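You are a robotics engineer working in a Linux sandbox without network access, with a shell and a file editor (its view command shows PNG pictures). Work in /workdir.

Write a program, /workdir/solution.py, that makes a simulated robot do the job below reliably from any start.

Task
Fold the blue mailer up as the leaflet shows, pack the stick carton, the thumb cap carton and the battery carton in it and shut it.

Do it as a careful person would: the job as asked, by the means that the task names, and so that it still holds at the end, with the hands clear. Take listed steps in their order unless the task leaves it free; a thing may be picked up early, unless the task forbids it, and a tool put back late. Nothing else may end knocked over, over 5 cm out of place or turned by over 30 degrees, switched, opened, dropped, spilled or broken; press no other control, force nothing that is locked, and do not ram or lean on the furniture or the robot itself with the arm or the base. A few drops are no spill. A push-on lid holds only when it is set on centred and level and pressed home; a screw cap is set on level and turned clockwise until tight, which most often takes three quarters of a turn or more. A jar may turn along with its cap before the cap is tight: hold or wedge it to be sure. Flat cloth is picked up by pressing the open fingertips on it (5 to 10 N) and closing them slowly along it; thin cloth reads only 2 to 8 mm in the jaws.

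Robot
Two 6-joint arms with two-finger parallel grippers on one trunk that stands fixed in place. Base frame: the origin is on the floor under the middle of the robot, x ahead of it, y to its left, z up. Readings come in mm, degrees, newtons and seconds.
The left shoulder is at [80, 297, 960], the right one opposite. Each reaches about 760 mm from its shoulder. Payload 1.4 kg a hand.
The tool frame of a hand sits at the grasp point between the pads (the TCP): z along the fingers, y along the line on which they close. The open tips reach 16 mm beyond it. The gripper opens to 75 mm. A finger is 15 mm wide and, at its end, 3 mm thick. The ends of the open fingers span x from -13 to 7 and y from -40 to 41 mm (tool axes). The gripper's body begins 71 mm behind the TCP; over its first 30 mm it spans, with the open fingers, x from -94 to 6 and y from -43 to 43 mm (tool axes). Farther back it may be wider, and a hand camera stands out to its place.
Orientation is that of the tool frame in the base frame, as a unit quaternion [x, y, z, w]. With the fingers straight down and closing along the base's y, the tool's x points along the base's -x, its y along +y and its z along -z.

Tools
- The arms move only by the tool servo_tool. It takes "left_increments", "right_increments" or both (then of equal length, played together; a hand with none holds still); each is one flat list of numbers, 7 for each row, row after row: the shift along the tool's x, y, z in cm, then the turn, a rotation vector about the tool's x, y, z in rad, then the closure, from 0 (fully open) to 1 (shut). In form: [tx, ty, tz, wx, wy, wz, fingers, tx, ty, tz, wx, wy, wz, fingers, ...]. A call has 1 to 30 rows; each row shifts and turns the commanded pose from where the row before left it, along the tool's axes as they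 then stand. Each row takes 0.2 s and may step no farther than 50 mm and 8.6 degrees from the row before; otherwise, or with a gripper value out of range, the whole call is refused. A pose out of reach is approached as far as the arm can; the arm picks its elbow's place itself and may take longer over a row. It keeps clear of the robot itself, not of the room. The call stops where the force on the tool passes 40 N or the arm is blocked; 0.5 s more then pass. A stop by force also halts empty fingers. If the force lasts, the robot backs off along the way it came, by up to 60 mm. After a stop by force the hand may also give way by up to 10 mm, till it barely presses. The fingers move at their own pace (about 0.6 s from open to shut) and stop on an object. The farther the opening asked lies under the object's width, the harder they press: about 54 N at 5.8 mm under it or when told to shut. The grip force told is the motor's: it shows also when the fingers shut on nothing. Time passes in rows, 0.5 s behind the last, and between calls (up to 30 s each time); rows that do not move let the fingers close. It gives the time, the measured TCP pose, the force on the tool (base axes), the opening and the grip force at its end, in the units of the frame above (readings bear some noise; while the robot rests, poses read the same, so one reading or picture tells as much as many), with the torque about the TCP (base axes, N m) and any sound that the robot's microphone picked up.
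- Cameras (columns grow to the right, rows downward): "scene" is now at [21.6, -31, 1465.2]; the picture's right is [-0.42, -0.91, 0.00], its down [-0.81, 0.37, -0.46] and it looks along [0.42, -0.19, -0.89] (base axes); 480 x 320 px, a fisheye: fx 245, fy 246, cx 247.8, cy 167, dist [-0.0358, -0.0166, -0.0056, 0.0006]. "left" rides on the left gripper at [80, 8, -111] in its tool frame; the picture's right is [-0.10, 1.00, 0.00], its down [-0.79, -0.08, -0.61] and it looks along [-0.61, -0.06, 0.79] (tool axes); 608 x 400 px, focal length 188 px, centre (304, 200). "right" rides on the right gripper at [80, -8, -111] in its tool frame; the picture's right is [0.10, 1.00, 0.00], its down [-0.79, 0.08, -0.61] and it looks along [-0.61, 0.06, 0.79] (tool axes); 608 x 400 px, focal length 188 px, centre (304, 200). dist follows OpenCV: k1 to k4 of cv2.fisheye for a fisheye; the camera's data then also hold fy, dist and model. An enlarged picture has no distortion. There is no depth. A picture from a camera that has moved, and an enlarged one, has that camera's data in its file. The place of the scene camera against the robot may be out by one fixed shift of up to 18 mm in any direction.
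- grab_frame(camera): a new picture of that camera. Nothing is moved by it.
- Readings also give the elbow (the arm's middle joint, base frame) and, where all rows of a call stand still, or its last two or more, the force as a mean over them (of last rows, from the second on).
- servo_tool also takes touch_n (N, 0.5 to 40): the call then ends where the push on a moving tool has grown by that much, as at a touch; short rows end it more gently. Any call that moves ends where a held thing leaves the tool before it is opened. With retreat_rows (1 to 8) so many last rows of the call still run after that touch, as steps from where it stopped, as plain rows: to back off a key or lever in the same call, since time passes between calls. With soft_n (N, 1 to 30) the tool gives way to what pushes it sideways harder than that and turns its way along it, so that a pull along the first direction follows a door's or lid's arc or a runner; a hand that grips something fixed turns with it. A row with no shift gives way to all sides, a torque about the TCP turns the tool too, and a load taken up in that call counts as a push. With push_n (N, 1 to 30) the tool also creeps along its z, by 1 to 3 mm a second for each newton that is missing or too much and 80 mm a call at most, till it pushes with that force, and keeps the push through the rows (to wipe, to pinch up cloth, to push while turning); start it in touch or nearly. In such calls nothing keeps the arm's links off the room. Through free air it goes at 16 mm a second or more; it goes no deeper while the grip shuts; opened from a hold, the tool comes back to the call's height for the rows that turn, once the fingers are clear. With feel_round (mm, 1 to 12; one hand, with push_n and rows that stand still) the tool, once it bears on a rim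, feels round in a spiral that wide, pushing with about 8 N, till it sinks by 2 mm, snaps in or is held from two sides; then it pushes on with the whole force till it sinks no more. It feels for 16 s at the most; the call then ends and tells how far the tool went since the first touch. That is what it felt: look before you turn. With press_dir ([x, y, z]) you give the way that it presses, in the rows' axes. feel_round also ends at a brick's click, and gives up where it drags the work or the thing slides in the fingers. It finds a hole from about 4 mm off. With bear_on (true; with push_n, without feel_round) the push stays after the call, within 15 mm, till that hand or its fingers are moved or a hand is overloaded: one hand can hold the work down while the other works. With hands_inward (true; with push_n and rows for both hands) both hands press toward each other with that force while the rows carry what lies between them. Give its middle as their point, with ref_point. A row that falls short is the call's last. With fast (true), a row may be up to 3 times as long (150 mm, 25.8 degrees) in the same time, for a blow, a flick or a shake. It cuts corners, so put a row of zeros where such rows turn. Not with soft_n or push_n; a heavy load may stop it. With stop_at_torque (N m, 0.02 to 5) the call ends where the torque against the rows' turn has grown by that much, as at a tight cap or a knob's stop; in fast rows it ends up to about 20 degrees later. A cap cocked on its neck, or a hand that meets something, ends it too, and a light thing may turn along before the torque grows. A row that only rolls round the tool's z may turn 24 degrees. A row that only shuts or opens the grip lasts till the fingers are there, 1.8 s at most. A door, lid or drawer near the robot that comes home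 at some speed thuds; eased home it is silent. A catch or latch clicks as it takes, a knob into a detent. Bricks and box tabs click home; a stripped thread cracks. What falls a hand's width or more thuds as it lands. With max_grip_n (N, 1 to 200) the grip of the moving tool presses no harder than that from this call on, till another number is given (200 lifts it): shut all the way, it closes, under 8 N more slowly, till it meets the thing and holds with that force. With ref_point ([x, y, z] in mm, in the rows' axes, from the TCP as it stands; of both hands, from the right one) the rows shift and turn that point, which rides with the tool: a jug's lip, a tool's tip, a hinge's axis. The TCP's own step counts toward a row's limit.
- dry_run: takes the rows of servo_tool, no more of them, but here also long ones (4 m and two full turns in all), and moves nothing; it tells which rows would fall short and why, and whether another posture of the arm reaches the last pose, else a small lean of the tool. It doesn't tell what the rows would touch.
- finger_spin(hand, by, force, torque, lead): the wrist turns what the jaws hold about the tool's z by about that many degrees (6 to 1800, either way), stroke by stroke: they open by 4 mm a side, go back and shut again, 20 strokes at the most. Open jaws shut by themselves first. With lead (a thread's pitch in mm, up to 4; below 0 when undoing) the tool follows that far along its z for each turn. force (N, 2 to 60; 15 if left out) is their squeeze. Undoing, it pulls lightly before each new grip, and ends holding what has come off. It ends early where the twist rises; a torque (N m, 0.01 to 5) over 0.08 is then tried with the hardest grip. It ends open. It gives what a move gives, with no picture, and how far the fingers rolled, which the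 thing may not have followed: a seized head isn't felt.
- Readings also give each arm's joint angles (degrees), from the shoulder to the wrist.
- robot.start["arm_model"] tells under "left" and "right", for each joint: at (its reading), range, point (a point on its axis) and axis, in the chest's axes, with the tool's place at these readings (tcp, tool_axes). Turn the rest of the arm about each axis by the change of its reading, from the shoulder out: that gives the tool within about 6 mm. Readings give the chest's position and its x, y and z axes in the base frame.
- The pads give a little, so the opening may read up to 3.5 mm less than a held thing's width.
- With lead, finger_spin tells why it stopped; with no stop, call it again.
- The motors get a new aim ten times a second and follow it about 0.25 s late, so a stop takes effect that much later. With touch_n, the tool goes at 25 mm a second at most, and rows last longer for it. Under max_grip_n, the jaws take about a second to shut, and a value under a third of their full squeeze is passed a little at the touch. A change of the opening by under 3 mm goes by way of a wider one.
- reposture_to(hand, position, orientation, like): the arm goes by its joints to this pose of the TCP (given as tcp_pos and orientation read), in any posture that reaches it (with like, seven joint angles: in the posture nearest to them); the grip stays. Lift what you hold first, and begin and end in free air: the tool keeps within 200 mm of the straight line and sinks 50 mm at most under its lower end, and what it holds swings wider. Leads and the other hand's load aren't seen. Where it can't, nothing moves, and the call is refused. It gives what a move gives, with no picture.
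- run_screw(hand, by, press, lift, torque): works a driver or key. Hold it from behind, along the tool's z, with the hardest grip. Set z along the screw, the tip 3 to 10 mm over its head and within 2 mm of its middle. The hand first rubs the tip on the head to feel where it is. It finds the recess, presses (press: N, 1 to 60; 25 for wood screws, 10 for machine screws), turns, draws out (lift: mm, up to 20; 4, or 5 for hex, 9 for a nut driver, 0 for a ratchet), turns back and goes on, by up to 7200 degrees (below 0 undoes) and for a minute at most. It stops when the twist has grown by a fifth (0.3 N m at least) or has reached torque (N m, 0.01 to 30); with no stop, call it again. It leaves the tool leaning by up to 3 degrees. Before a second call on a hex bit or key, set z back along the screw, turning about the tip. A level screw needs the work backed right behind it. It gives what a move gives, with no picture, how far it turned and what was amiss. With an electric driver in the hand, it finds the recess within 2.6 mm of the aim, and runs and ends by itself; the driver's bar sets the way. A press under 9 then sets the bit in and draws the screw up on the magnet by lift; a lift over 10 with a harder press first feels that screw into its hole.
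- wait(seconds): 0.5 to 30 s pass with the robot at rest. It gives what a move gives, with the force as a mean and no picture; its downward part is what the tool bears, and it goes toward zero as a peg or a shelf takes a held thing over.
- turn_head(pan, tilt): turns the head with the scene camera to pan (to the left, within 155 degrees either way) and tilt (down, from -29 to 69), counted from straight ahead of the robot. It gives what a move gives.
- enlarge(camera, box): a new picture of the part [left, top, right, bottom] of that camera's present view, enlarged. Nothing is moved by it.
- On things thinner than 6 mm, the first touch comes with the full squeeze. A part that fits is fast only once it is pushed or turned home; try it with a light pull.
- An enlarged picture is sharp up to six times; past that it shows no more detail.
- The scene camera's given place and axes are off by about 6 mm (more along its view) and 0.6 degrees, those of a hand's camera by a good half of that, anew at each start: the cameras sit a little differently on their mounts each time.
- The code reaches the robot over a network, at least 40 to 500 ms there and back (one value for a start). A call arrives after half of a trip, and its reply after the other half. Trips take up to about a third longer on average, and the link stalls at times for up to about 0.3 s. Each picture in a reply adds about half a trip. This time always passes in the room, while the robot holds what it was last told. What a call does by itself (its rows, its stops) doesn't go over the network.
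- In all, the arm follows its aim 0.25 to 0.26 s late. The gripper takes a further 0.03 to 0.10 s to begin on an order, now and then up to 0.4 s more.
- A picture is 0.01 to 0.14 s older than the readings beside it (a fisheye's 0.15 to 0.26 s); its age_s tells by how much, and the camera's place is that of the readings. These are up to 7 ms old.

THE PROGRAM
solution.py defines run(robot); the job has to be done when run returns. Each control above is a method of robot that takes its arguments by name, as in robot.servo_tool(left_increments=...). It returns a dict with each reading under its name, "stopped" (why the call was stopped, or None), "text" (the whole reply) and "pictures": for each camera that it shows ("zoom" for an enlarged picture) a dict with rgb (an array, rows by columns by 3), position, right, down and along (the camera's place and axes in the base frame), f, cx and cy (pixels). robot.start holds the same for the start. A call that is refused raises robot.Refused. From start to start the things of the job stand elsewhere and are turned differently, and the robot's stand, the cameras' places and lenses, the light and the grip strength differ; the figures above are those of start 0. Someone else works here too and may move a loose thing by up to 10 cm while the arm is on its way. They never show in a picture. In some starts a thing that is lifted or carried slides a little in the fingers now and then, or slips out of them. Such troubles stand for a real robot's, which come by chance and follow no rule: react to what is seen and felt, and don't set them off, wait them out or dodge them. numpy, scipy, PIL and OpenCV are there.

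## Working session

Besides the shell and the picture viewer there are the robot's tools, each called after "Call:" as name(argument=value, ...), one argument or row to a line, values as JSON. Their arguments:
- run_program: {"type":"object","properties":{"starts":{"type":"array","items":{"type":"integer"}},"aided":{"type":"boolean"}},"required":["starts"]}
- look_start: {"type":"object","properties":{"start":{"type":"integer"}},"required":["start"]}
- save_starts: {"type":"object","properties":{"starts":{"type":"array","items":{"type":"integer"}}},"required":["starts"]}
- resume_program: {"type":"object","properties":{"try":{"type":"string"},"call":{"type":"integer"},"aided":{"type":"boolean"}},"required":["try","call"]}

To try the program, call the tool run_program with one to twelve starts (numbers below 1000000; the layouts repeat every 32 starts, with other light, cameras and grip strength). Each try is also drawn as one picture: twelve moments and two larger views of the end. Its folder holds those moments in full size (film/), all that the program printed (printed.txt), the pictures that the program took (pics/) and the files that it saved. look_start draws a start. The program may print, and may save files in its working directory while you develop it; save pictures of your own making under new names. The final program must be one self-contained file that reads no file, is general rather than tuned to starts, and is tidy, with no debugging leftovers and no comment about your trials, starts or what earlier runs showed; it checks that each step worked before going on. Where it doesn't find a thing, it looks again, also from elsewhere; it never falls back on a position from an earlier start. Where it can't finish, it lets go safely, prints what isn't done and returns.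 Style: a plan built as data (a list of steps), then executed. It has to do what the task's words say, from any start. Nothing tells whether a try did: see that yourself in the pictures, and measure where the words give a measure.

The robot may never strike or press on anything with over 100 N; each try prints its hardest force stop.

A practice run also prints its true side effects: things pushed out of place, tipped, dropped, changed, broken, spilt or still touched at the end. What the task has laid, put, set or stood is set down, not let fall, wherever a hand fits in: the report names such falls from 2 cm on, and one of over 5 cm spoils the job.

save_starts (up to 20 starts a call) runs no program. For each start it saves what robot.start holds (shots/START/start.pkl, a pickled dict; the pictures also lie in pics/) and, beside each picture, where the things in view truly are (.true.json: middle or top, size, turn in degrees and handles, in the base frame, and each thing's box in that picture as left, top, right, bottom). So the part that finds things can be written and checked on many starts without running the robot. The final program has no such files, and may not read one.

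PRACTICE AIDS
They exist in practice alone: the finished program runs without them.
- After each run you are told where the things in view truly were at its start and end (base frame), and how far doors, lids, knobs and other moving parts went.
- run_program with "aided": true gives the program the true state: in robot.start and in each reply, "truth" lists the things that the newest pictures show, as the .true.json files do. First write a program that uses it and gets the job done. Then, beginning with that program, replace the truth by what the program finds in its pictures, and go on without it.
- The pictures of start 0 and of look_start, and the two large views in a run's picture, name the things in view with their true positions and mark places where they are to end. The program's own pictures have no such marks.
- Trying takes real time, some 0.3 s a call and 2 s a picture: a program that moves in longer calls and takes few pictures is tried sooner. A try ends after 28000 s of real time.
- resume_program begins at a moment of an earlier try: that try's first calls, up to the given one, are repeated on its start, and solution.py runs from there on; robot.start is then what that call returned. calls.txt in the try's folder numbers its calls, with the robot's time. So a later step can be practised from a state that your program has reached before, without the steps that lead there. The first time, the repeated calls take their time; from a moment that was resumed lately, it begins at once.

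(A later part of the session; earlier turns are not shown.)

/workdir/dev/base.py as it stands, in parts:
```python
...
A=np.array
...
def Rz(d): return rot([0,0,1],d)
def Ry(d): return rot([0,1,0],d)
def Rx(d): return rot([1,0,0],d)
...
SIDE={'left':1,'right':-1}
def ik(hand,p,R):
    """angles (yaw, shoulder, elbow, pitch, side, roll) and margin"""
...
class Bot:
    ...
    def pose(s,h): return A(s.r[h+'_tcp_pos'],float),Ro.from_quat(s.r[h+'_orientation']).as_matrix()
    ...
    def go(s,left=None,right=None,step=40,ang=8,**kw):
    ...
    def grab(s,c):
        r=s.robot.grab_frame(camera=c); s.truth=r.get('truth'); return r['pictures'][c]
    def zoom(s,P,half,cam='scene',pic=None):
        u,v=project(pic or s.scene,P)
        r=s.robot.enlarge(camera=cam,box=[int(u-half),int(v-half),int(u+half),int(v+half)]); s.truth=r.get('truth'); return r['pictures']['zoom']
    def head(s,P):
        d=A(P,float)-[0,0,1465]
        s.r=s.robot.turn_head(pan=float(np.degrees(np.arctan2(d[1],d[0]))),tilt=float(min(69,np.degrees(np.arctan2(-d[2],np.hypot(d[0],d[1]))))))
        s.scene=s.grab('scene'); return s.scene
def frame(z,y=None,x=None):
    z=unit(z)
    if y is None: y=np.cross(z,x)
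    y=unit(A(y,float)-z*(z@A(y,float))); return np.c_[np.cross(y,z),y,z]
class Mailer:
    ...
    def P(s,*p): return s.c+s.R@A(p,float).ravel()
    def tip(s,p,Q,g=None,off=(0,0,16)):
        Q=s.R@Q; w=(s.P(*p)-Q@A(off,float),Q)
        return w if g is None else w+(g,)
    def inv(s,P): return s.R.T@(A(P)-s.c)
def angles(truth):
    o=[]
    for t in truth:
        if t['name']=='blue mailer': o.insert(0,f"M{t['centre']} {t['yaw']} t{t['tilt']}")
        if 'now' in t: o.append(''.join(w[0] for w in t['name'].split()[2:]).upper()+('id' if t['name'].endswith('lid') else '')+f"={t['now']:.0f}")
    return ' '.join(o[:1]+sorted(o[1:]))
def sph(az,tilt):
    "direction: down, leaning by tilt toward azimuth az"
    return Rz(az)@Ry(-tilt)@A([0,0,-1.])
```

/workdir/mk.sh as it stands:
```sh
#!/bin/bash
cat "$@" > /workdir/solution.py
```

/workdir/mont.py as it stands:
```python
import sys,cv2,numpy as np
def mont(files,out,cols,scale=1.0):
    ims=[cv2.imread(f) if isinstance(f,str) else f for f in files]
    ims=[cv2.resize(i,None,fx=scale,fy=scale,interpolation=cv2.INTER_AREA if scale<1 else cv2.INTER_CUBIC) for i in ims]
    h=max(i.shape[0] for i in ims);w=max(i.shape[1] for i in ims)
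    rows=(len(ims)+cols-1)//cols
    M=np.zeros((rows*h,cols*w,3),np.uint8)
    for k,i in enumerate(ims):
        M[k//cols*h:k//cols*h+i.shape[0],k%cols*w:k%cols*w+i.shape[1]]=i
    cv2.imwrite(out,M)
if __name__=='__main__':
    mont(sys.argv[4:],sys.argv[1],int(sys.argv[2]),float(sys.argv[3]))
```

Call:
run_program(
  starts=[11],
  aided=true,
)

```text
start 11: the program ran to its end; ended at 19 s after 17 calls; force stops 0; side effects: spares box is still touched; picture: runs/007_start11/film.png
truly, at the start (base frame, mm): blue mailer middle [407.0, 59.0, 741.0], turned -83.0 degrees; stick carton middle [381.0, -243.0, 748.0], turned 163.0 degrees; blue mailer inside top [411.0, 59.0, 743.0], turned -83.0 degrees; thumb cap carton middle [583.0, -174.0, 748.0], turned 2.0 degrees; battery carton middle [354.0, -139.0, 748.0], turned -106.0 degrees; blue mailer front wall middle [321.0, 48.0, 741.0], turned to 0.0 degrees (shut 90.0, open 0.0); blue mailer right front ear middle [336.0, -59.0, 741.0], turned to -0.0 degrees (shut 90.0, open 0.0); blue mailer left front ear middle [308.0, 155.0, 741.0], turned to -0.0 degrees (shut 90.0, open 0.0); blue mailer right inner wall middle [432.0, -140.0, 741.0], turned to -0.0 degrees (shut 90.0, open 0.0); blue mailer right wall top middle [428.0, -103.0, 741.0], turned to -0.0 degrees (shut 90.0, open 0.0); blue mailer right outer wall middle [423.0, -64.0, 741.0], turned to -0.0 degrees (shut 90.0, open 0.0); blue mailer left outer wall middle [391.0, 182.0, 741.0], turned to -0.0 degrees (shut 90.0, open 0.0); blue mailer left wall top middle [386.0, 220.0, 741.0], turned to -0.0 degrees (shut 90.0, open 0.0); blue mailer back wall middle [493.0, 70.0, 741.0], turned to -0.0 degrees (shut 90.0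, open 0.0); blue mailer right back ear middle [505.0, -37.0, 741.0], turned to 0.0 degrees (shut 90.0, open 0.0); blue mailer left inner wall middle [381.0, 258.0, 741.0], turned to -0.0 degrees (shut 90.0, open 0.0)
truly, at the end (base frame, mm): blue mailer middle [416.0, 48.0, 741.0], turned -83.0 degrees; stick carton middle [381.0, -243.0, 748.0], turned 163.0 degrees; blue mailer inside top [419.0, 48.0, 743.0], turned -83.0 degrees; thumb cap carton middle [583.0, -174.0, 748.0], turned 2.0 degrees; battery carton middle [354.0, -139.0, 748.0], turned -106.0 degrees; blue mailer right wall top middle [436.0, -114.0, 742.0], turned to 0.5 degrees (shut 90.0, open 0.0); blue mailer right inner wall middle [441.0, -151.0, 742.0], turned to 0.5 degrees (shut 90.0, open 0.0); blue mailer left outer wall middle [400.0, 171.0, 741.0], turned to 0.0 degrees (shut 90.0, open 0.0); blue mailer left back ear middle [487.0, 165.0, 742.0], turned to 0.0 degrees (shut 90.0, open 0.0); blue mailer right outer wall middle [431.0, -75.0, 742.0], turned to 0.1 degrees (shut 90.0, open 0.0); blue mailer back wall middle [502.0, 59.0, 741.0], turned to 0.0 degrees (shut 90.0, open 0.0); blue mailer left wall top middle [395.0, 209.0, 742.0], turned to -0.0 degrees (shut 90.0, open 0.0); blue mailer right back ear middle [514.0, -48.0, 742.0], turned to 0.0 degrees (shut 90.0, open 0.0); blue mailer left front ear middle [317.0, 144.0, 742.0], turned to 0.0 degrees (shut 90.0, open 0.0); blue mailer front wall middle [330.0, 37.0, 742.0], turned to 0.1 degrees (shut 90.0, open 0.0); blue mailer right front ear middle [344.0, -70.0, 742.0], turned to 0.0 degrees (shut 90.0, open 0.0)
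truly, parts that move: blue mailer front wall turns from 90 (shut) to 0 (open) degrees: 0 at the start, 0 to 0.1 on the way, 0.1 at the end; blue mailer right front ear turns from 90 (shut) to 0 (open) degrees: -0 at the start, -0 to -0 on the way, 0 at the end; blue mailer left front ear turns from 90 (shut) to 0 (open) degrees: -0 at the start, -0 to -0 on the way, 0 at the end; blue mailer right inner wall turns from 90 (shut) to 0 (open) degrees: -0 at the start, -0 to 0.5 on the way, 0.5 at the end; blue mailer right wall top turns from 90 (shut) to 0 (open) degrees: -0 at the start, -0 to 0.5 on the way, 0.5 at the end; blue mailer right outer wall turns from 90 (shut) to 0 (open) degrees: -0 at the start, -0 to 0.1 on the way, 0.1 at the end; blue mailer left outer wall turns from 90 (shut) to 0 (open) degrees: -0 at the start, -0 to -0 on the way, 0 at the end; blue mailer left wall top turns from 90 (shut) to 0 (open) degrees: -0 at the start, -0 to -0 on the way, -0 at the end
ar along as the tool got
touch left tip [-56.8  23.8   2.7] cmd [-56.8  23.8   2.7] F [0.5 0.1 2.4] w 0.0 M[407.0, 59.0, 741.0] -83.0 t0 BW=0 FW=0 LBE=0 LFE=0 LIW=-0 LLW=0 LOW=0 LWT=-0 Lid=0 RBE=0 ROW=-0
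push left tip [-54.   25.4   1.9] cmd [-56.8  23.8   2.7] F [-3.5 -2.9  6.8] w 0.0 M[409.0, 57.0, 741.0] -83.0 t0 BW=0 FW=0 LBE=0 LFE=0 LIW=-0 LLW=0 LOW=0 LWT=0 Lid=-0 RBE=0 ROW=-0
(array([ 5.8, 55.5, 77.2, 48.2, 55. , -1.5]), np.float64(38.4880594977289))
above right tip [255.8  28.8  25.9] cmd [255.  25.  20.] F [-0.2 -1.2  0.6] w 74.9 M[413.0, 52.0, 741.0] -83.0 t0 BW=0 FW=0 LBE=0 LFE=0 LIW=-0 LOW=0 LWT=0 RBE=0 RIW=-0 ROW=0 RWT=-0
STOP stopped in row 1 (right hand): the force on the tool changed by as much as was asked; the commanded pose now lies on the row's line, as far along as the tool got
touch right tip [255.3  28.2   5. ] cmd [255.3  28.2   5. ] F [0.1 0.1 1. ] w 74.9 M[415.0, 49.0, 741.0] -83.0 t0 BW=0 FW=0 LBE=0 LFE=0 LIW=-0 LOW=0 LWT=0 RBE=0 RIW=-0 ROW=0 RWT=-0
in right tip [251.2  27.8   5.3] cmd [245.  25.   4.] F [2.2 3.8 2.7] w 74.9 M[415.0, 49.0, 741.0] -83.0 t0 BW=0 FW=0 LBE=0 LFE=0 LIW=-0 LOW=0 LWT=0 RBE=0 RIW=-0 ROW=0 RWT=-0
in right tip [249.8  27.9   5. ] cmd [238.  25.   4.] F [3.  1.8 2.8] w 74.9 M[415.0, 48.0, 741.0] -83.0 t0 BW=0 FW=0 LBE=0 LFE=0 LIW=-0 LOW=0 LWT=0 RBE=0 RIW=-0 ROW=0 RWT=-0
in right tip [245.9  28.3   5.1] cmd [233.  25.   4.] F [ 0.3  2.6 -0.6] w 74.9 M[415.0, 48.0, 741.0] -83.0 t0 BW=0 FW=0 LBE=0 LFE=0 LIW=-0 LOW=0 LWT=0 RBE=0 RIW=-0 ROW=0 RWT=-0
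in right tip [241.9  28.    4.7] cmd [230.  25.   4.] F [3.8 2.7 2.7] w 74.9 M[415.0, 48.0, 741.0] -83.0 t0 BW=0 FW=0 LBE=0 LFE=0 LIW=-0 LOW=0 LWT=0 RBE=0 RIW=-0 ROW=-0 RWT=-0
up right tip [241.3  26.1   5.6] cmd [227.  25.  10.] F [ 3.5  1.8 -0.6] w 74.9 M[415.0, 48.0, 741.0] -83.0 t0 BW=0 FW=0 LBE=0 LFE=0 LIW=-0 LOW=0 LWT=0 RBE=0 RIW=-0 ROW=-0 RWT=-0
up right tip [240.9  26.    5.4] cmd [222.  25.  15.] F [ 4.2  3.1 -0.5] w 74.9 M[415.0, 48.0, 741.0] -83.0 t0 BW=0 FW=0 LBE=0 LFE=0 LIW=-0 LOW=0 LWT=0 RBE=0 RIW=-0 ROW=-0 RWT=-0
up right tip [222.8  23.5  13. ] cmd [215.  25.  23.] F [-0.5  3.2 -1.8] w 74.9 M[415.0, 48.0, 741.0] -83.0 t0 BW=0 FW=0 LBE=0 LFE=0 LIW=-0 LOW=0 LWT=0 RBE=0 RIW=0 ROW=0 RWT=0
up right tip [210.8  22.7  24.5] cmd [205.  25.  35.] F [ 0.9 -0.4 -0.7] w 74.9 M[415.0, 48.0, 741.0] -83.0 t0 BW=0 FW=0 LBE=0 LFE=0 LOW=0 LWT=-0 RBE=0 RFE=0 RIW=0 ROW=0 RWT=0
M[415.0, 48.0, 741.0] -83.0 t0 BW=0 FW=0 LBE=0 LFE=0 LOW=0 LWT=-0 RBE=0 RFE=0 RIW=0 ROW=0 RWT=0
```

```bash
cd /workdir; head -5 runs/007_start11/printed.txt; python3 mont.py m.png 2 1.4 runs/007_start11/pics/*zoom*.png
```

```text
(array([ 15.6,  38.5, 111.4,  12.6,  71.9,  27.1]), np.float64(63.62934165156584))
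above left tip [-58.3  22.9  24.5] cmd [-60.  20.  20.] F [0.6 0.  1.5] w 0.0 M[407.0, 59.0, 741.0] -83.0 t0 BW=-0 FW=0 LBE=0 LFE=-0 LIW=-0 LLW=0 LOW=-0 LWT=-0 Lid=-0 RBE=0 ROW=-0
STOP stopped in row 1 (left hand): the force on the tool changed by as much as was asked; the commanded pose now lies on the row's line, as far along as the tool got
touch left tip [-56.8  23.8   2.7] cmd [-56.8  23.8   2.7] F [0.5 0.1 2.4] w 0.0 M[407.0, 59.0, 741.0] -83.0 t0 BW=0 FW=0 LBE=0 LFE=0 LIW=-0 LLW=0 LOW=0 LWT=-0 Lid=0 RBE=0 ROW=-0
push left tip [-54.   25.4   1.9] cmd [-56.8  23.8   2.7] F [-3.5 -2.9  6.8] w 0.0 M[409.0, 57.0, 741.0] -83.0 t0 BW=0 FW=0 LBE=0 LFE=0 LIW=-0 LLW=0 LOW=0 LWT=0 Lid=-0 RBE=0 ROW=-0
```

View /workdir/m.png

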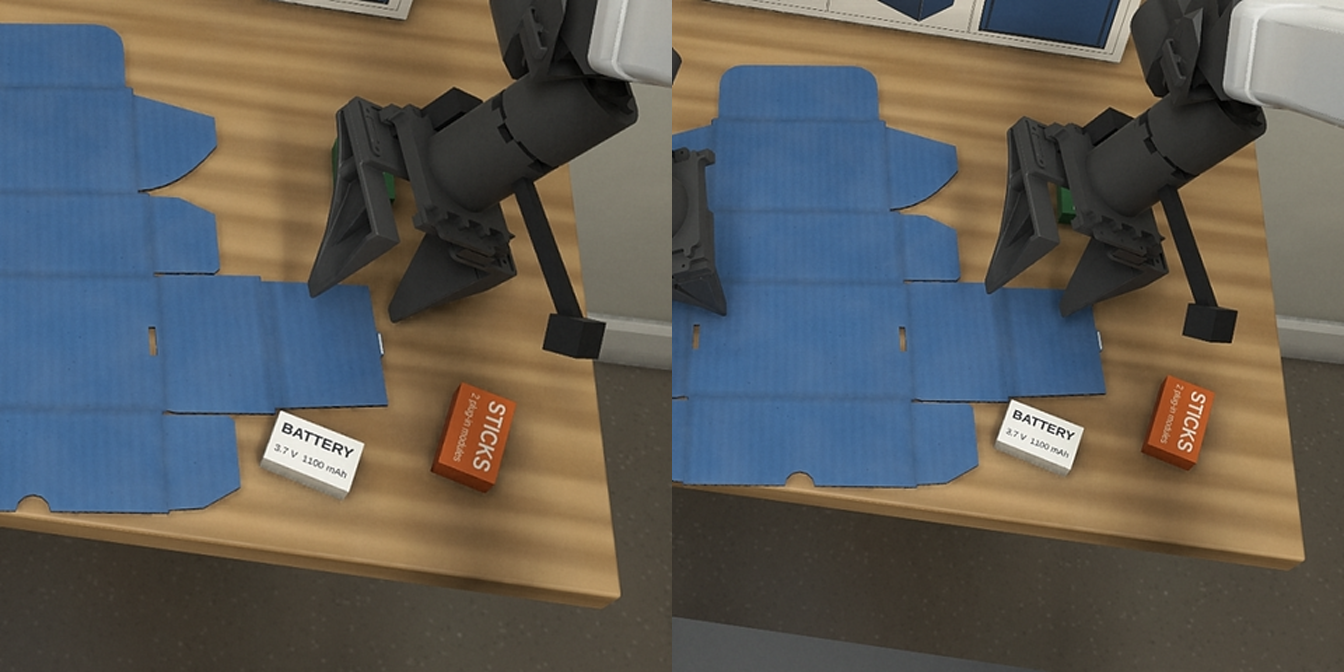

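View /workdir/runs/007_start11/film.png

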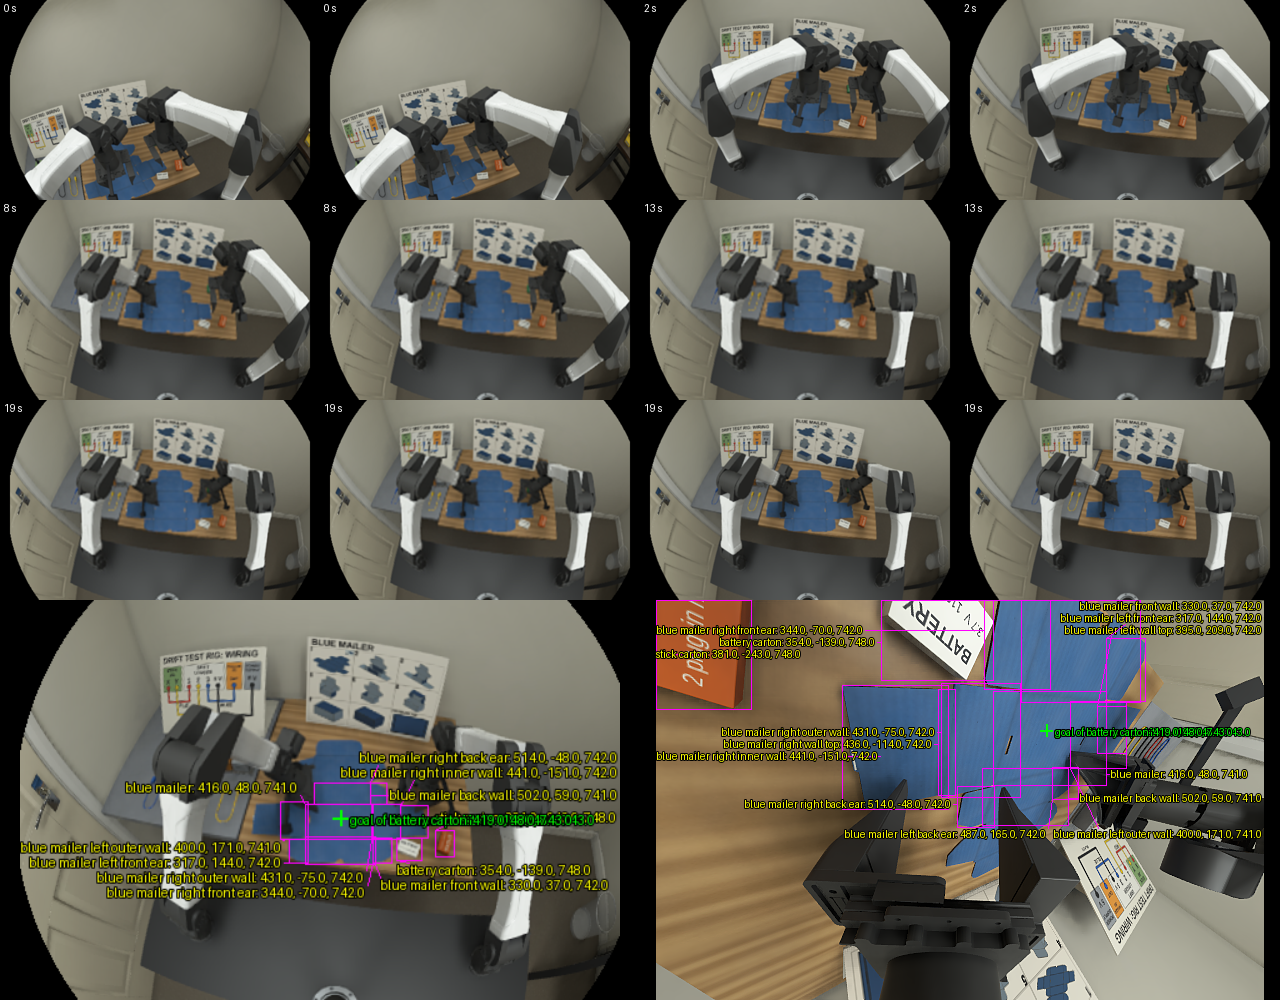

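```bash
cd /workdir; cat >> dev/base.py <<'E'
def fk(hand,q):
    s=SIDE[hand]; yaw,q2,q4,q5,side,roll=-s*q[0],q[1],q[2],q[3],(90-q[4])*s,-s*q[5]
    p=A([60,300.*s,960]);R=Rz(yaw);pts=[p];ax=[A([0,0,-s*1.])]
    p=p+R@[20,0,0];pts.append(p);ax.append(R[:,1]);R=R@Ry(q2)
    p=p+R@[0,0,264];pts.append(p);ax.append(R[:,1]);R=R@Ry(q4)
    p=p+R@[-60,0,245];pts.append(p);ax.append(R[:,1]);R=R@Ry(q5)
    p=p+R@[0,0,74];pts.append(p);ax.append(-s*R[:,0]);R=R@Rx(side)
    pts.append(p);ax.append(-s*R[:,2]);R=R@Rz(roll)
    return p+R@[44,0,166.3],R,A(pts),A(ax)
def jac(hand,q,off=(0,0,16)):
    p,R,pts,ax=fk(hand,q); return np.cross(ax,p+R@A(off,float)-pts).T
def joints(r,h): return np.delete(A(r[h+'_joint angles']),2)
E
cat > dev/e4.py <<'E'
def run(robot):
    b=Bot(robot); M=Mailer(robot.start['truth']); log=[]
    def st(tag,h='right',off=(0,0,16),pr=True):
        p,R=b.pose(h); c,C=b.cmd[h]
        log.append((h,b.cmd[h],{k:v for k,v in b.r.items() if k.startswith(h)}))
        if pr: print(tag,'tip',M.inv(p+R@off),'cmd',M.inv(c+C@off),'F',M.R.T@A(b.r[h+'_wrist_force']),' '.join(a for a in angles(b.r['truth']).split() if '=' not in a or abs(int(a.split('=')[1]))>0))
    b.head(M.P(0,0,0))
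    QL=frame(sph(20,0),x=[0,-1,0])
    b.go(left=[M.tip((-40,0,60),QL,1),M.tip((-40,0,20),QL,1)]); st('above','left')
    for d in [(0,0,0),(0,0,-10),(0,0,-20),(0,0,-30),(10,0,-30),(-10,0,-30),(0,10,-30),(0,-10,-30),(0,0,-25)]:
        b.go(left=[M.tip(A([-40,0,0])+d,QL,1)]*4); st('press','left')
    M=Mailer(b.r['truth'])
    for name,tilt in [('pad',5),('pad',15),('pad',25),('pad',45),('out',25),('out',45),('edge',15)]:
        Q=frame(sph(180,tilt),x=[0,-1,0]); g=1; off=(0,0,16)
        if name=='pad': off=(0,-np.sign(Q[2,1])*37.5,16); g=0
        if name=='edge': Q=frame(sph(180,tilt),x=[-1,0,0])
        if ik('right',*M.tip((250,25,3),Q,off=off))[1]<0: print(name,'no');continue
        T=lambda x,z:M.tip((x,25,z),Q,g,off)
        b.go(right=[T(255,60),T(255,20),T(255,-6),T(255,-6),T(245,-6),T(235,-6),T(225,-6),T(215,-6)]); st(f'{name}{tilt} in',off=off)
        b.go(right=[T(215,0),T(215,6),T(215,12),T(215,18),T(215,24)]); st('   up',off=off)
        b.go(right=[T(255,24)]); st('   back',off=off)
    pickle.dump(log,open('log.pkl','wb'))
E
./mk.sh dev/base.py dev/e4.py
```

```text
(no output)
```

Call:
run_program(
  starts=[11],
  aided=true,
)

```text
start 11: the program ran to its end; ended at 56 s after 33 calls; force stops 3, the hardest at 40 N; side effects: none; picture: runs/008_start11/film.png
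truly, at the start (base frame, mm): blue mailer middle [407.0, 59.0, 741.0], turned -83.0 degrees; stick carton middle [381.0, -243.0, 748.0], turned 163.0 degrees; blue mailer inside top [411.0, 59.0, 743.0], turned -83.0 degrees; thumb cap carton middle [583.0, -174.0, 748.0], turned 2.0 degrees; battery carton middle [354.0, -139.0, 748.0], turned -106.0 degrees; blue mailer front wall middle [321.0, 48.0, 741.0], turned to 0.0 degrees (shut 90.0, open 0.0); blue mailer right front ear middle [336.0, -59.0, 741.0], turned to -0.0 degrees (shut 90.0, open 0.0); blue mailer left front ear middle [308.0, 155.0, 741.0], turned to -0.0 degrees (shut 90.0, open 0.0); blue mailer right inner wall middle [432.0, -140.0, 741.0], turned to -0.0 degrees (shut 90.0, open 0.0); blue mailer right wall top middle [428.0, -103.0, 741.0], turned to -0.0 degrees (shut 90.0, open 0.0); blue mailer right outer wall middle [423.0, -64.0, 741.0], turned to -0.0 degrees (shut 90.0, open 0.0); blue mailer left outer wall middle [391.0, 182.0, 741.0], turned to -0.0 degrees (shut 90.0, open 0.0); blue mailer left wall top middle [386.0, 220.0, 741.0], turned to -0.0 degrees (shut 90.0, open 0.0); blue mailer back wall middle [493.0, 70.0, 741.0], turned to -0.0 degrees (shut 90.0, open 0.0); blue mailer right back ear middle [505.0, -37.0, 741.0], turned to 0.0 degrees (shut 90.0, open 0.0); blue mailer left inner wall middle [381.0, 258.0, 741.0], turned to -0.0 degrees (shut 90.0, open 0.0)
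truly, at the end (base frame, mm): blue mailer middle [406.0, 73.0, 741.0], turned -83.0 degrees; stick carton middle [381.0, -243.0, 748.0], turned 163.0 degrees; blue mailer inside top [409.0, 73.0, 743.0], turned -83.0 degrees; thumb cap carton middle [583.0, -174.0, 748.0], turned 2.0 degrees; battery carton middle [354.0, -139.0, 748.0], turned -106.0 degrees; blue mailer right inner wall middle [429.0, -127.0, 742.0], turned to 0.0 degrees (shut 90.0, open 0.0); blue mailer front wall middle [319.0, 63.0, 742.0], turned to 0.1 degrees (shut 90.0, open 0.0); blue mailer back wall middle [492.0, 83.0, 741.0], turned to 0.0 degrees (shut 90.0, open 0.0); blue mailer left outer wall middle [391.0, 196.0, 742.0], turned to 0.0 degrees (shut 90.0, open 0.0); blue mailer right wall top middle [425.0, -89.0, 742.0], turned to -0.0 degrees (shut 90.0, open 0.0); blue mailer left front ear middle [308.0, 170.0, 742.0], turned to 0.0 degrees (shut 90.0, open 0.0); blue mailer left back ear middle [478.0, 190.0, 742.0], turned to 0.0 degrees (shut 90.0, open 0.0); blue mailer left wall top middle [386.0, 235.0, 742.0], turned to 0.0 degrees (shut 90.0, open 0.0); blue mailer right outer wall middle [420.0, -50.0, 742.0], turned to 0.0 degrees (shut 90.0, open 0.0); blue mailer right front ear middle [333.0, -44.0, 742.0], turned to 0.0 degrees (shut 90.0, open 0.0); blue mailer right back ear middle [503.0, -24.0, 742.0], turned to 0.0 degrees (shut 90.0, open 0.0)
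truly, parts that move: blue mailer front wall turns from 90 (shut) to 0 (open) degrees: 0 at the start, 0 to 0.1 on the way, 0.1 at the end; blue mailer right front ear turns from 90 (shut) to 0 (open) degrees: -0 at the start, -0 to -0 on the way, 0 at the end; blue mailer left front ear turns from 90 (shut) to 0 (open) degrees: -0 at the start, -0 to -0 on the way, 0 at the end; blue mailer right inner wall turns from 90 (shut) to 0 (open) degrees: -0 at the start, -0 to 1.7 on the way, 0 at the end; blue mailer right wall top turns from 90 (shut) to 0 (open) degrees: -0 at the start, -0 to 2 on the way, -0 at the end; blue mailer right outer wall turns from 90 (shut) to 0 (open) degrees: -0 at the start, -0 to 4.1 on the way, 0 at the end; blue mailer left outer wall turns from 90 (shut) to 0 (open) degrees: -0 at the start, -0 to -0 on the way, 0 at the end; blue mailer left wall top turns from 90 (shut) to 0 (open) degrees: -0 at the start, -0 to -0 on the way, 0 at the end
 cmd [215.  25.  -6.] F [ 2.4 -2.   3.9] M[407.0, 59.0, 741.0] -83.0 t0 RIW=1 RWT=1
   up tip [226.9  25.4  13.6] cmd [215.  25.  24.] F [ 0.7  0.7 -2.7] M[407.0, 59.0, 741.0] -83.0 t0 RIW=2 ROW=4 RWT=2
   back tip [253.5  26.3  17.5] cmd [255.  25.  24.] F [-0.6  3.6 -0.1] M[407.0, 59.0, 741.0] -83.0 t0 RIW=1 RWT=1
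pad25 in tip [232.5  29.6   2.5] cmd [215.  25.  -6.] F [ 0.8 -1.3  1.3] M[407.0, 59.0, 741.0] -83.0 t0 RIW=1 RWT=1
   up tip [227.4  27.1  12.5] cmd [215.  25.  24.] F [ 1.2  2.2 -2.2] M[407.0, 59.0, 741.0] -83.0 t0 RIW=1 ROW=3 RWT=1
   back tip [255.7  21.4  14.6] cmd [255.  25.  24.] F [-0.1  0.  -0.2] M[407.0, 59.0, 741.0] -83.0 t0 RIW=1 RWT=1
pad45 in tip [236.4  34.    6.1] cmd [215.  25.  -6.] F [7.3 1.9 7.3] M[407.0, 59.0, 741.0] -83.0 t0 RIW=1 RWT=1
   up tip [223.7  28.2  12.6] cmd [215.  25.  24.] F [ 1.4  4.  -1.3] M[407.0, 59.0, 741.0] -83.0 t0 RIW=2 ROW=4 RWT=2
   back tip [255.9  24.1  23. ] cmd [255.  25.  24.] F [-0.4 -0.6 -1.3] M[407.0, 59.0, 741.0] -83.0 t0 RIW=1 RWT=1
out25 in tip [229.8  32.8   3.2] cmd [215.  25.  -6.] F [8.9 1.7 9.9] M[407.0, 60.0, 741.0] -83.0 t0 RIW=1 RWT=1
   up tip [229.5  32.   12.5] cmd [215.  25.  24.] F [ 2.9  2.1 -1.2] M[407.0, 60.0, 741.0] -83.0 t0 RIW=1 ROW=3 RWT=1
   back tip [254.9  21.4  17. ] cmd [255.  25.  24.] F [-0.6 -1.2 -1.8] M[407.0, 60.0, 741.0] -83.0 t0 RIW=1 RWT=1
STOP stopped in row 10 (right hand): the force on the tool passed its limit at 40 N (the readings are from after the stop); the commanded pose is now the measured one
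out45 in tip [236.   30.7  11. ] cmd [236.   30.7  11. ] F [ 0.6 -0.7  0.4] M[407.0, 60.0, 741.0] -83.0 t0 RIW=1 RWT=1
STOP stopped in row 3 (right hand): the force on the tool passed its limit at 40 N (the readings are from after the stop); the commanded pose is now the measured one
   up tip [227.6  31.9   7.9] cmd [227.6  31.9   7.9] F [-0.1 -0.4  0.1] M[406.0, 66.0, 742.0] -83.0 t0
   back tip [253.6  22.1  21.4] cmd [255.  25.  24.] F [-1.8 -4.1  0.1] M[406.0, 66.0, 741.0] -83.0 t0
STOP stopped in row 19 (right hand): the force on the tool passed its limit at 40 N (the readings are from after the stop); the commanded pose is now the measured one
edge15 in tip [243.4  34.3   4.8] cmd [243.4  34.3   4.8] F [-0.9 -0.7  0.7] M[406.0, 67.0, 742.0] -83.0 t0
   up tip [221.   25.2  17.1] cmd [215.  25.  24.] F [-0.1  2.  -1.7] M[406.0, 73.0, 741.0] -83.0 t0
   back tip [257.9  20.1  16.7] cmd [255.  25.  24.] F [-0.8 -0.  -1.1] M[406.0, 73.0, 741.0] -83.0 t0
```

```bash
cd /workdir; cat > last.sh <<'E'
#!/bin/bash
ls -d /workdir/runs/* | tail -${1:-1} | head -1
E
chmod +x last.sh; cat $(./last.sh)/printed.txt
```

```text
above tip [-34.4   3.4  27.3] cmd [-40.   0.  20.] F [-0.5 -1.9  1.6] M[407.0, 59.0, 741.0] -83.0 t0
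press tip [-36.4   0.5   6.3] cmd [-40.   0.   0.] F [ 1.  -0.1  1.3] M[407.0, 59.0, 741.0] -83.0 t0
press tip [-35.8   1.4   3.1] cmd [-40.   0. -10.] F [-0.4 -0.7  5.2] M[407.0, 59.0, 741.0] -83.0 t0
press tip [-35.7   1.4   2.6] cmd [-40.   0. -20.] F [-1.  -3.1  9.3] M[407.0, 59.0, 741.0] -83.0 t0
press tip [-35.4   1.2   2.2] cmd [-40.   0. -30.] F [-2.7 -3.2 14.1] M[407.0, 59.0, 741.0] -83.0 t0
press tip [-33.6  -0.2   2.1] cmd [-30.   0. -30.] F [-4.7 -2.5 13.2] M[407.0, 59.0, 741.0] -83.0 t0
press tip [-36.3   1.6   1.9] cmd [-50.  -0. -30.] F [ 1.2  1.2 13.5] M[407.0, 59.0, 741.0] -83.0 t0
press tip [-35.7   1.6   1.8] cmd [-40.  10. -30.] F [-2.7 -4.2 13.3] M[407.0, 59.0, 741.0] -83.0 t0
press tip [-33.7  -0.2   1.9] cmd [-40. -10. -30.] F [-1.4  1.4 15.4] M[407.0, 59.0, 741.0] -83.0 t0
press tip [-34.2   0.3   2.2] cmd [-40.   0. -25.] F [-2.5 -2.7 12.2] M[407.0, 59.0, 741.0] -83.0 t0
pad5 in tip [226.8  27.3   0. ] cmd [215.  25.  -6.] F [ 3.  -3.4  0. ] M[407.0, 59.0, 741.0] -83.0 t0
   up tip [222.5  23.   13.3] cmd [215.  25.  24.] F [ 1.4 -0.1 -1.4] M[407.0, 59.0, 741.0] -83.0 t0 RIW=1 RWT=1
   back tip [254.6  21.8  18.8] cmd [255.  25.  24.] F [-0.2  3.8 -1. ] M[407.0, 59.0, 741.0] -83.0 t0 RIW=1 RWT=1
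pad15 in tip [229.2  26.6   0.4] cmd [215.  25.  -6.] F [ 2.4 -2.   3.9] M[407.0, 59.0, 741.0] -83.0 t0 RIW=1 RWT=1
   up tip [226.9  25.4  13.6] cmd [215.  25.  24.] F [ 0.7  0.7 -2.7] M[407.0, 59.0, 741.0] -83.0 t0 RIW=2 ROW=4 RWT=2
   back tip [253.5  26.3  17.5] cmd [255.  25.  24.] F [-0.6  3.6 -0.1] M[407.0, 59.0, 741.0] -83.0 t0 RIW=1 RWT=1
pad25 in tip [232.5  29.6   2.5] cmd [215.  25.  -6.] F [ 0.8 -1.3  1.3] M[407.0, 59.0, 741.0] -83.0 t0 RIW=1 RWT=1
   up tip [227.4  27.1  12.5] cmd [215.  25.  24.] F [ 1.2  2.2 -2.2] M[407.0, 59.0, 741.0] -83.0 t0 RIW=1 ROW=3 RWT=1
   back tip [255.7  21.4  14.6] cmd [255.  25.  24.] F [-0.1  0.  -0.2] M[407.0, 59.0, 741.0] -83.0 t0 RIW=1 RWT=1
pad45 in tip [236.4  34.    6.1] cmd [215.  25.  -6.] F [7.3 1.9 7.3] M[407.0, 59.0, 741.0] -83.0 t0 RIW=1 RWT=1
   up tip [223.7  28.2  12.6] cmd [215.  25.  24.] F [ 1.4  4.  -1.3] M[407.0, 59.0, 741.0] -83.0 t0 RIW=2 ROW=4 RWT=2
   back tip [255.9  24.1  23. ] cmd [255.  25.  24.] F [-0.4 -0.6 -1.3] M[407.0, 59.0, 741.0] -83.0 t0 RIW=1 RWT=1
out25 in tip [229.8  32.8   3.2] cmd [215.  25.  -6.] F [8.9 1.7 9.9] M[407.0, 60.0, 741.0] -83.0 t0 RIW=1 RWT=1
   up tip [229.5  32.   12.5] cmd [215.  25.  24.] F [ 2.9  2.1 -1.2] M[407.0, 60.0, 741.0] -83.0 t0 RIW=1 ROW=3 RWT=1
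   back tip [254.9  21.4  17. ] cmd [255.  25.  24.] F [-0.6 -1.2 -1.8] M[407.0, 60.0, 741.0] -83.0 t0 RIW=1 RWT=1
STOP stopped in row 10 (right hand): the force on the tool passed its limit at 40 N (the readings are from after the stop); the commanded pose is now the measured one
out45 in tip [236.   30.7  11. ] cmd [236.   30.7  11. ] F [ 0.6 -0.7  0.4] M[407.0, 60.0, 741.0] -83.0 t0 RIW=1 RWT=1
STOP stopped in row 3 (right hand): the force on the tool passed its limit at 40 N (the readings are from after the stop); the commanded pose is now the measured one
   up tip [227.6  31.9   7.9] cmd [227.6  31.9   7.9] F [-0.1 -0.4  0.1] M[406.0, 66.0, 742.0] -83.0 t0
   back tip [253.6  22.1  21.4] cmd [255.  25.  24.] F [-1.8 -4.1  0.1] M[406.0, 66.0, 741.0] -83.0 t0
STOP stopped in row 19 (right hand): the force on the tool passed its limit at 40 N (the readings are from after the stop); the commanded pose is now the measured one
edge15 in tip [243.4  34.3   4.8] cmd [243.4  34.3   4.8] F [-0.9 -0.7  0.7] M[406.0, 67.0, 742.0] -83.0 t0
   up tip [221.   25.2  17.1] cmd [215.  25.  24.] F [-0.1  2.  -1.7] M[406.0, 73.0, 741.0] -83.0 t0
   back tip [257.9  20.1  16.7] cmd [255.  25.  24.] F [-0.8 -0.  -1.1] M[406.0, 73.0, 741.0] -83.0 t0
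```

```bash
cd /workdir; cat > dev/st.py <<'E'
def nz(truth): return ' '.join(a for a in angles(truth).split() if '=' not in a or abs(int(a.split('=')[1]))>0)
def stat(b,M,tag,h='right',off=(0,0,16)):
    p,R=b.pose(h); c,C=b.cmd[h]
    print(tag,'tip',M.inv(p+R@off),'cmd',M.inv(c+C@off),'F',M.R.T@A(b.r[h+'_wrist_force']),'w',b.r[h+'_grip_width'],nz(b.r['truth']))
E
cat > dev/e5.py <<'E'
def run(robot):
    b=Bot(robot); M=Mailer(robot.start['truth'])
    st=lambda *a,**k:stat(b,M,*a,**k)
    b.head(M.P(0,0,0))
    QL=frame(sph(0,20),x=[0,-1,0])
    b.go(left=[M.tip((-75,0,60),QL,1),M.tip((-75,0,20),QL,1),M.tip((-75,0,0),QL,1),M.tip((-78,0,-25),QL,1)]); st('hold','left')
    Q=frame(sph(180,25),x=[0,-1,0])
    T=lambda x,z,y=20:M.tip((x,y,z),Q,1)
    b.go(right=[T(255,60),T(255,20),T(255,-4),T(255,-4),T(245,-4),T(235,-4),T(225,-4),T(218,-4)]); st('in')
    b.go(right=[T(215,6),T(215,18),T(205,30),T(185,40),T(160,45)]); st('up')
    arc=lambda a,r=55:T(88+r*np.cos(np.radians(a))+5*np.sin(np.radians(a)),1.5+r*np.sin(np.radians(a))-5*np.cos(np.radians(a)))
    for top in (60,90,120,150):
        b.go(right=[arc(a) for a in range(40,top+1,10)]+[arc(top)]*2); st(f'to {top}')
        if top==120: b.zoom(M.P(60,0,50),70)
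        b.go(right=[arc(a) for a in range(top,30,-10)]+[T(170,45),T(190,60)]); st('   back')
        b.r=robot.wait(seconds=3); st('   wait')
    b.r=robot.wait(seconds=30); st('   wait')
    b.zoom(M.P(60,0,50),70)
E
./mk.sh dev/base.py dev/st.py dev/e5.py
```

```text
(no output)
```

Call:
run_program(
  starts=[11],
  aided=true,
)

```text
start 11: the program ran to its end; ended at 76 s after 20 calls; force stops 0; side effects: spares box is still touched; picture: runs/009_start11/film.png
truly, at the start (base frame, mm): blue mailer middle [407.0, 59.0, 741.0], turned -83.0 degrees; stick carton middle [381.0, -243.0, 748.0], turned 163.0 degrees; blue mailer inside top [411.0, 59.0, 743.0], turned -83.0 degrees; thumb cap carton middle [583.0, -174.0, 748.0], turned 2.0 degrees; battery carton middle [354.0, -139.0, 748.0], turned -106.0 degrees; blue mailer front wall middle [321.0, 48.0, 741.0], turned to 0.0 degrees (shut 90.0, open 0.0); blue mailer right front ear middle [336.0, -59.0, 741.0], turned to -0.0 degrees (shut 90.0, open 0.0); blue mailer left front ear middle [308.0, 155.0, 741.0], turned to -0.0 degrees (shut 90.0, open 0.0); blue mailer right inner wall middle [432.0, -140.0, 741.0], turned to -0.0 degrees (shut 90.0, open 0.0); blue mailer right wall top middle [428.0, -103.0, 741.0], turned to -0.0 degrees (shut 90.0, open 0.0); blue mailer right outer wall middle [423.0, -64.0, 741.0], turned to -0.0 degrees (shut 90.0, open 0.0); blue mailer left outer wall middle [391.0, 182.0, 741.0], turned to -0.0 degrees (shut 90.0, open 0.0); blue mailer left wall top middle [386.0, 220.0, 741.0], turned to -0.0 degrees (shut 90.0, open 0.0); blue mailer back wall middle [493.0, 70.0, 741.0], turned to -0.0 degrees (shut 90.0, open 0.0);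 blue mailer right back ear middle [505.0, -37.0, 741.0], turned to 0.0 degrees (shut 90.0, open 0.0); blue mailer left inner wall middle [381.0, 258.0, 741.0], turned to -0.0 degrees (shut 90.0, open 0.0)
truly, at the end (base frame, mm): blue mailer middle [408.0, 58.0, 741.0], turned -83.0 degrees; stick carton middle [381.0, -243.0, 748.0], turned 163.0 degrees; blue mailer inside top [412.0, 58.0, 743.0], turned -83.0 degrees; thumb cap carton middle [583.0, -174.0, 748.0], turned 2.0 degrees; battery carton middle [354.0, -139.0, 748.0], turned -106.0 degrees; blue mailer left outer wall middle [392.0, 181.0, 742.0], turned to 0.0 degrees (shut 90.0, open 0.0); blue mailer right inner wall middle [433.0, -142.0, 742.0], turned to 0.0 degrees (shut 90.0, open 0.0); blue mailer right wall top middle [428.0, -104.0, 742.0], turned to -0.0 degrees (shut 90.0, open 0.0); blue mailer left wall top middle [387.0, 219.0, 742.0], turned to -0.0 degrees (shut 90.0, open 0.0); blue mailer left back ear middle [479.0, 175.0, 742.0], turned to 0.0 degrees (shut 90.0, open 0.0); blue mailer left front ear middle [309.0, 153.0, 742.0], turned to 0.0 degrees (shut 90.0, open 0.0); blue mailer right outer wall middle [423.0, -65.0, 742.0], turned to -0.0 degrees (shut 90.0, open 0.0); blue mailer back wall middle [494.0, 69.0, 741.0], turned to 0.0 degrees (shut 90.0, open 0.0); blue mailer left inner wall middle [382.0, 257.0, 742.0], turned to -0.0 degrees (shut 90.0, open 0.0); blue mailer front wall middle [322.0, 46.0, 742.0], turned to 0.0 degrees (shut 90.0, open 0.0); blue mailer right back ear middle [506.0, -38.0, 742.0], turned to -0.0 degrees (shut 90.0, open 0.0)
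truly, parts that move: blue mailer front wall turns from 90 (shut) to 0 (open) degrees: 0 at the start, 0 to 0 on the way, 0 at the end; blue mailer right front ear turns from 90 (shut) to 0 (open) degrees: -0 at the start, -0 to -0 on the way, -0 at the end; blue mailer left front ear turns from 90 (shut) to 0 (open) degrees: -0 at the start, -0 to -0 on the way, 0 at the end; blue mailer right inner wall turns from 90 (shut) to 0 (open) degrees: -0 at the start, -0 to -0 on the way, 0 at the end; blue mailer right wall top turns from 90 (shut) to 0 (open) degrees: -0 at the start, -0 to -0 on the way, -0 at the end; blue mailer right outer wall turns from 90 (shut) to 0 (open) degrees: -0 at the start, -0 to -0 on the way, -0 at the end; blue mailer left outer wall turns from 90 (shut) to 0 (open) degrees: -0 at the start, -0 to -0 on the way, 0 at the end; blue mailer left wall top turns from 90 (shut) to 0 (open) degrees: -0 at the start, -0 to -0 on the way, -0 at the end
hold tip [-72.    3.8   0.5] cmd [-78.  -0. -25.] F [-3.  -2.5 12.5] w 0.0 M[407.0, 59.0, 741.0] -83.0 t0
in tip [231.3  25.7   3.4] cmd [218.  20.  -4.] F [ 3.3 -0.5  5.9] w 0.0 M[407.0, 59.0, 741.0] -83.0 t0
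up tip [164.4  15.8  34.1] cmd [160.  20.  45.] F [ 0.2  0.8 -1.3] w 0.0 M[407.0, 59.0, 741.0] -83.0 t0
to 60 tip [122.5  20.5  46. ] cmd [119.8  20.   46.6] F [ 0.1 -2.1  0.4] w 0.0 M[407.0, 59.0, 741.0] -83.0 t0
   back tip [190.3  19.1  52.6] cmd [190.  20.  60.] F [-0.9  1.6 -0.9] w 0.0 M[407.0, 59.0, 741.0] -83.0 t0
   wait tip [190.5  19.3  52.6] cmd [190.  20.  60.] F [-0.2  2.7 -0.4] w 0.0 M[407.0, 59.0, 741.0] -83.0 t0
to 90 tip [93.3 21.1 60.8] cmd [93.  20.  56.5] F [ 0.6 -3.7  0.3] w 0.0 M[407.0, 59.0, 741.0] -83.0 t0
   back tip [190.   20.8  53.2] cmd [190.  20.  60.] F [-1.1  2.7 -1.3] w 0.0 M[407.0, 58.0, 741.0] -83.0 t0
   wait tip [190.6  20.8  53.3] cmd [190.  20.  60.] F [-0.4  3.  -0.5] w 0.0 M[407.0, 58.0, 741.0] -83.0 t0
to 120 tip [65.9 19.6 56.8] cmd [64.8 20.  51.6] F [ 1.1 -3.7  0.3] w 0.0 M[407.0, 58.0, 741.0] -83.0 t0
   back tip [190.1  18.8  52.3] cmd [190.  20.  60.] F [-0.1 -1.  -0.3] w 0.0 M[407.0, 58.0, 741.0] -83.0 t0
   wait tip [190.5  19.1  52.8] cmd [190.  20.  60.] F [-0.5  2.2 -1.7] w 0.0 M[407.0, 58.0, 741.0] -83.0 t0
to 150 tip [44.  18.2 37.4] cmd [42.9 20.  33.3] F [ 1.1 -2.5  1.2] w 0.0 M[407.0, 58.0, 741.0] -83.0 t0
   back tip [190.5  17.7  52.2] cmd [190.  20.  60.] F [-0.4  1.7 -1.3] w 0.0 M[407.0, 58.0, 741.0] -83.0 t0
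   wait tip [190.9  17.9  52.3] cmd [190.  20.  60.] F [ 0.1  2.4 -1.1] w 0.0 M[407.0, 58.0, 741.0] -83.0 t0
   wait tip [190.6  18.2  53.7] cmd [190.  20.  60.] F [-0.4  1.4 -0.5] w 0.0 M[408.0, 58.0, 741.0] -83.0 t0
```

```bash
cd /workdir; sed -i "s/={t\['now'\]:.0f}/={t['now']:.1f}/" dev/base.py; sed -i "s/abs(int(a.split('=')\[1\]))>0/abs(float(a.split('=')[1]))>0.15/" dev/st.py
cat > dev/e5.py <<'E'
def run(robot):
    b=Bot(robot); M=Mailer(robot.start['truth'])
    st=lambda *a,**k:stat(b,M,*a,**k)
    b.head(M.P(0,0,0))
    QL=frame(sph(0,20),x=[0,-1,0])
    b.go(left=[M.tip((-75,0,60),QL,1),M.tip((-75,0,20),QL,1),M.tip((-75,0,0),QL,1),M.tip((-78,0,-35),QL,1)]); st('hold','left')
    Q=frame(sph(180,10),x=[0,-1,0]); off=(0,-np.sign(Q[2,1])*37.5,16)
    T=lambda x,z,y=25:M.tip((x,y,z),Q,0,off)
    b.go(right=[T(250,60),T(250,20),T(250,-6),T(250,-6),T(240,-6),T(230,-6),T(220,-6),T(210,-6),T(200,-6)]); st('in',off=off)
    pic=b.grab('right'); p,R=b.pose('right'); b.zoom(p+R@off,30,'right',pic); b.zoom(p+R@off,25)
    for z in range(-2,36,4):
        b.go(right=[T(200,z)]); st('up',off=off)
    b.zoom(p+R@off,30,'right',pic); b.zoom(p+R@off,25)
    b.go(right=[T(255,24)]); st('   back',off=off)
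E
./mk.sh dev/base.py dev/st.py dev/e5.py
```

```text
(no output)
```

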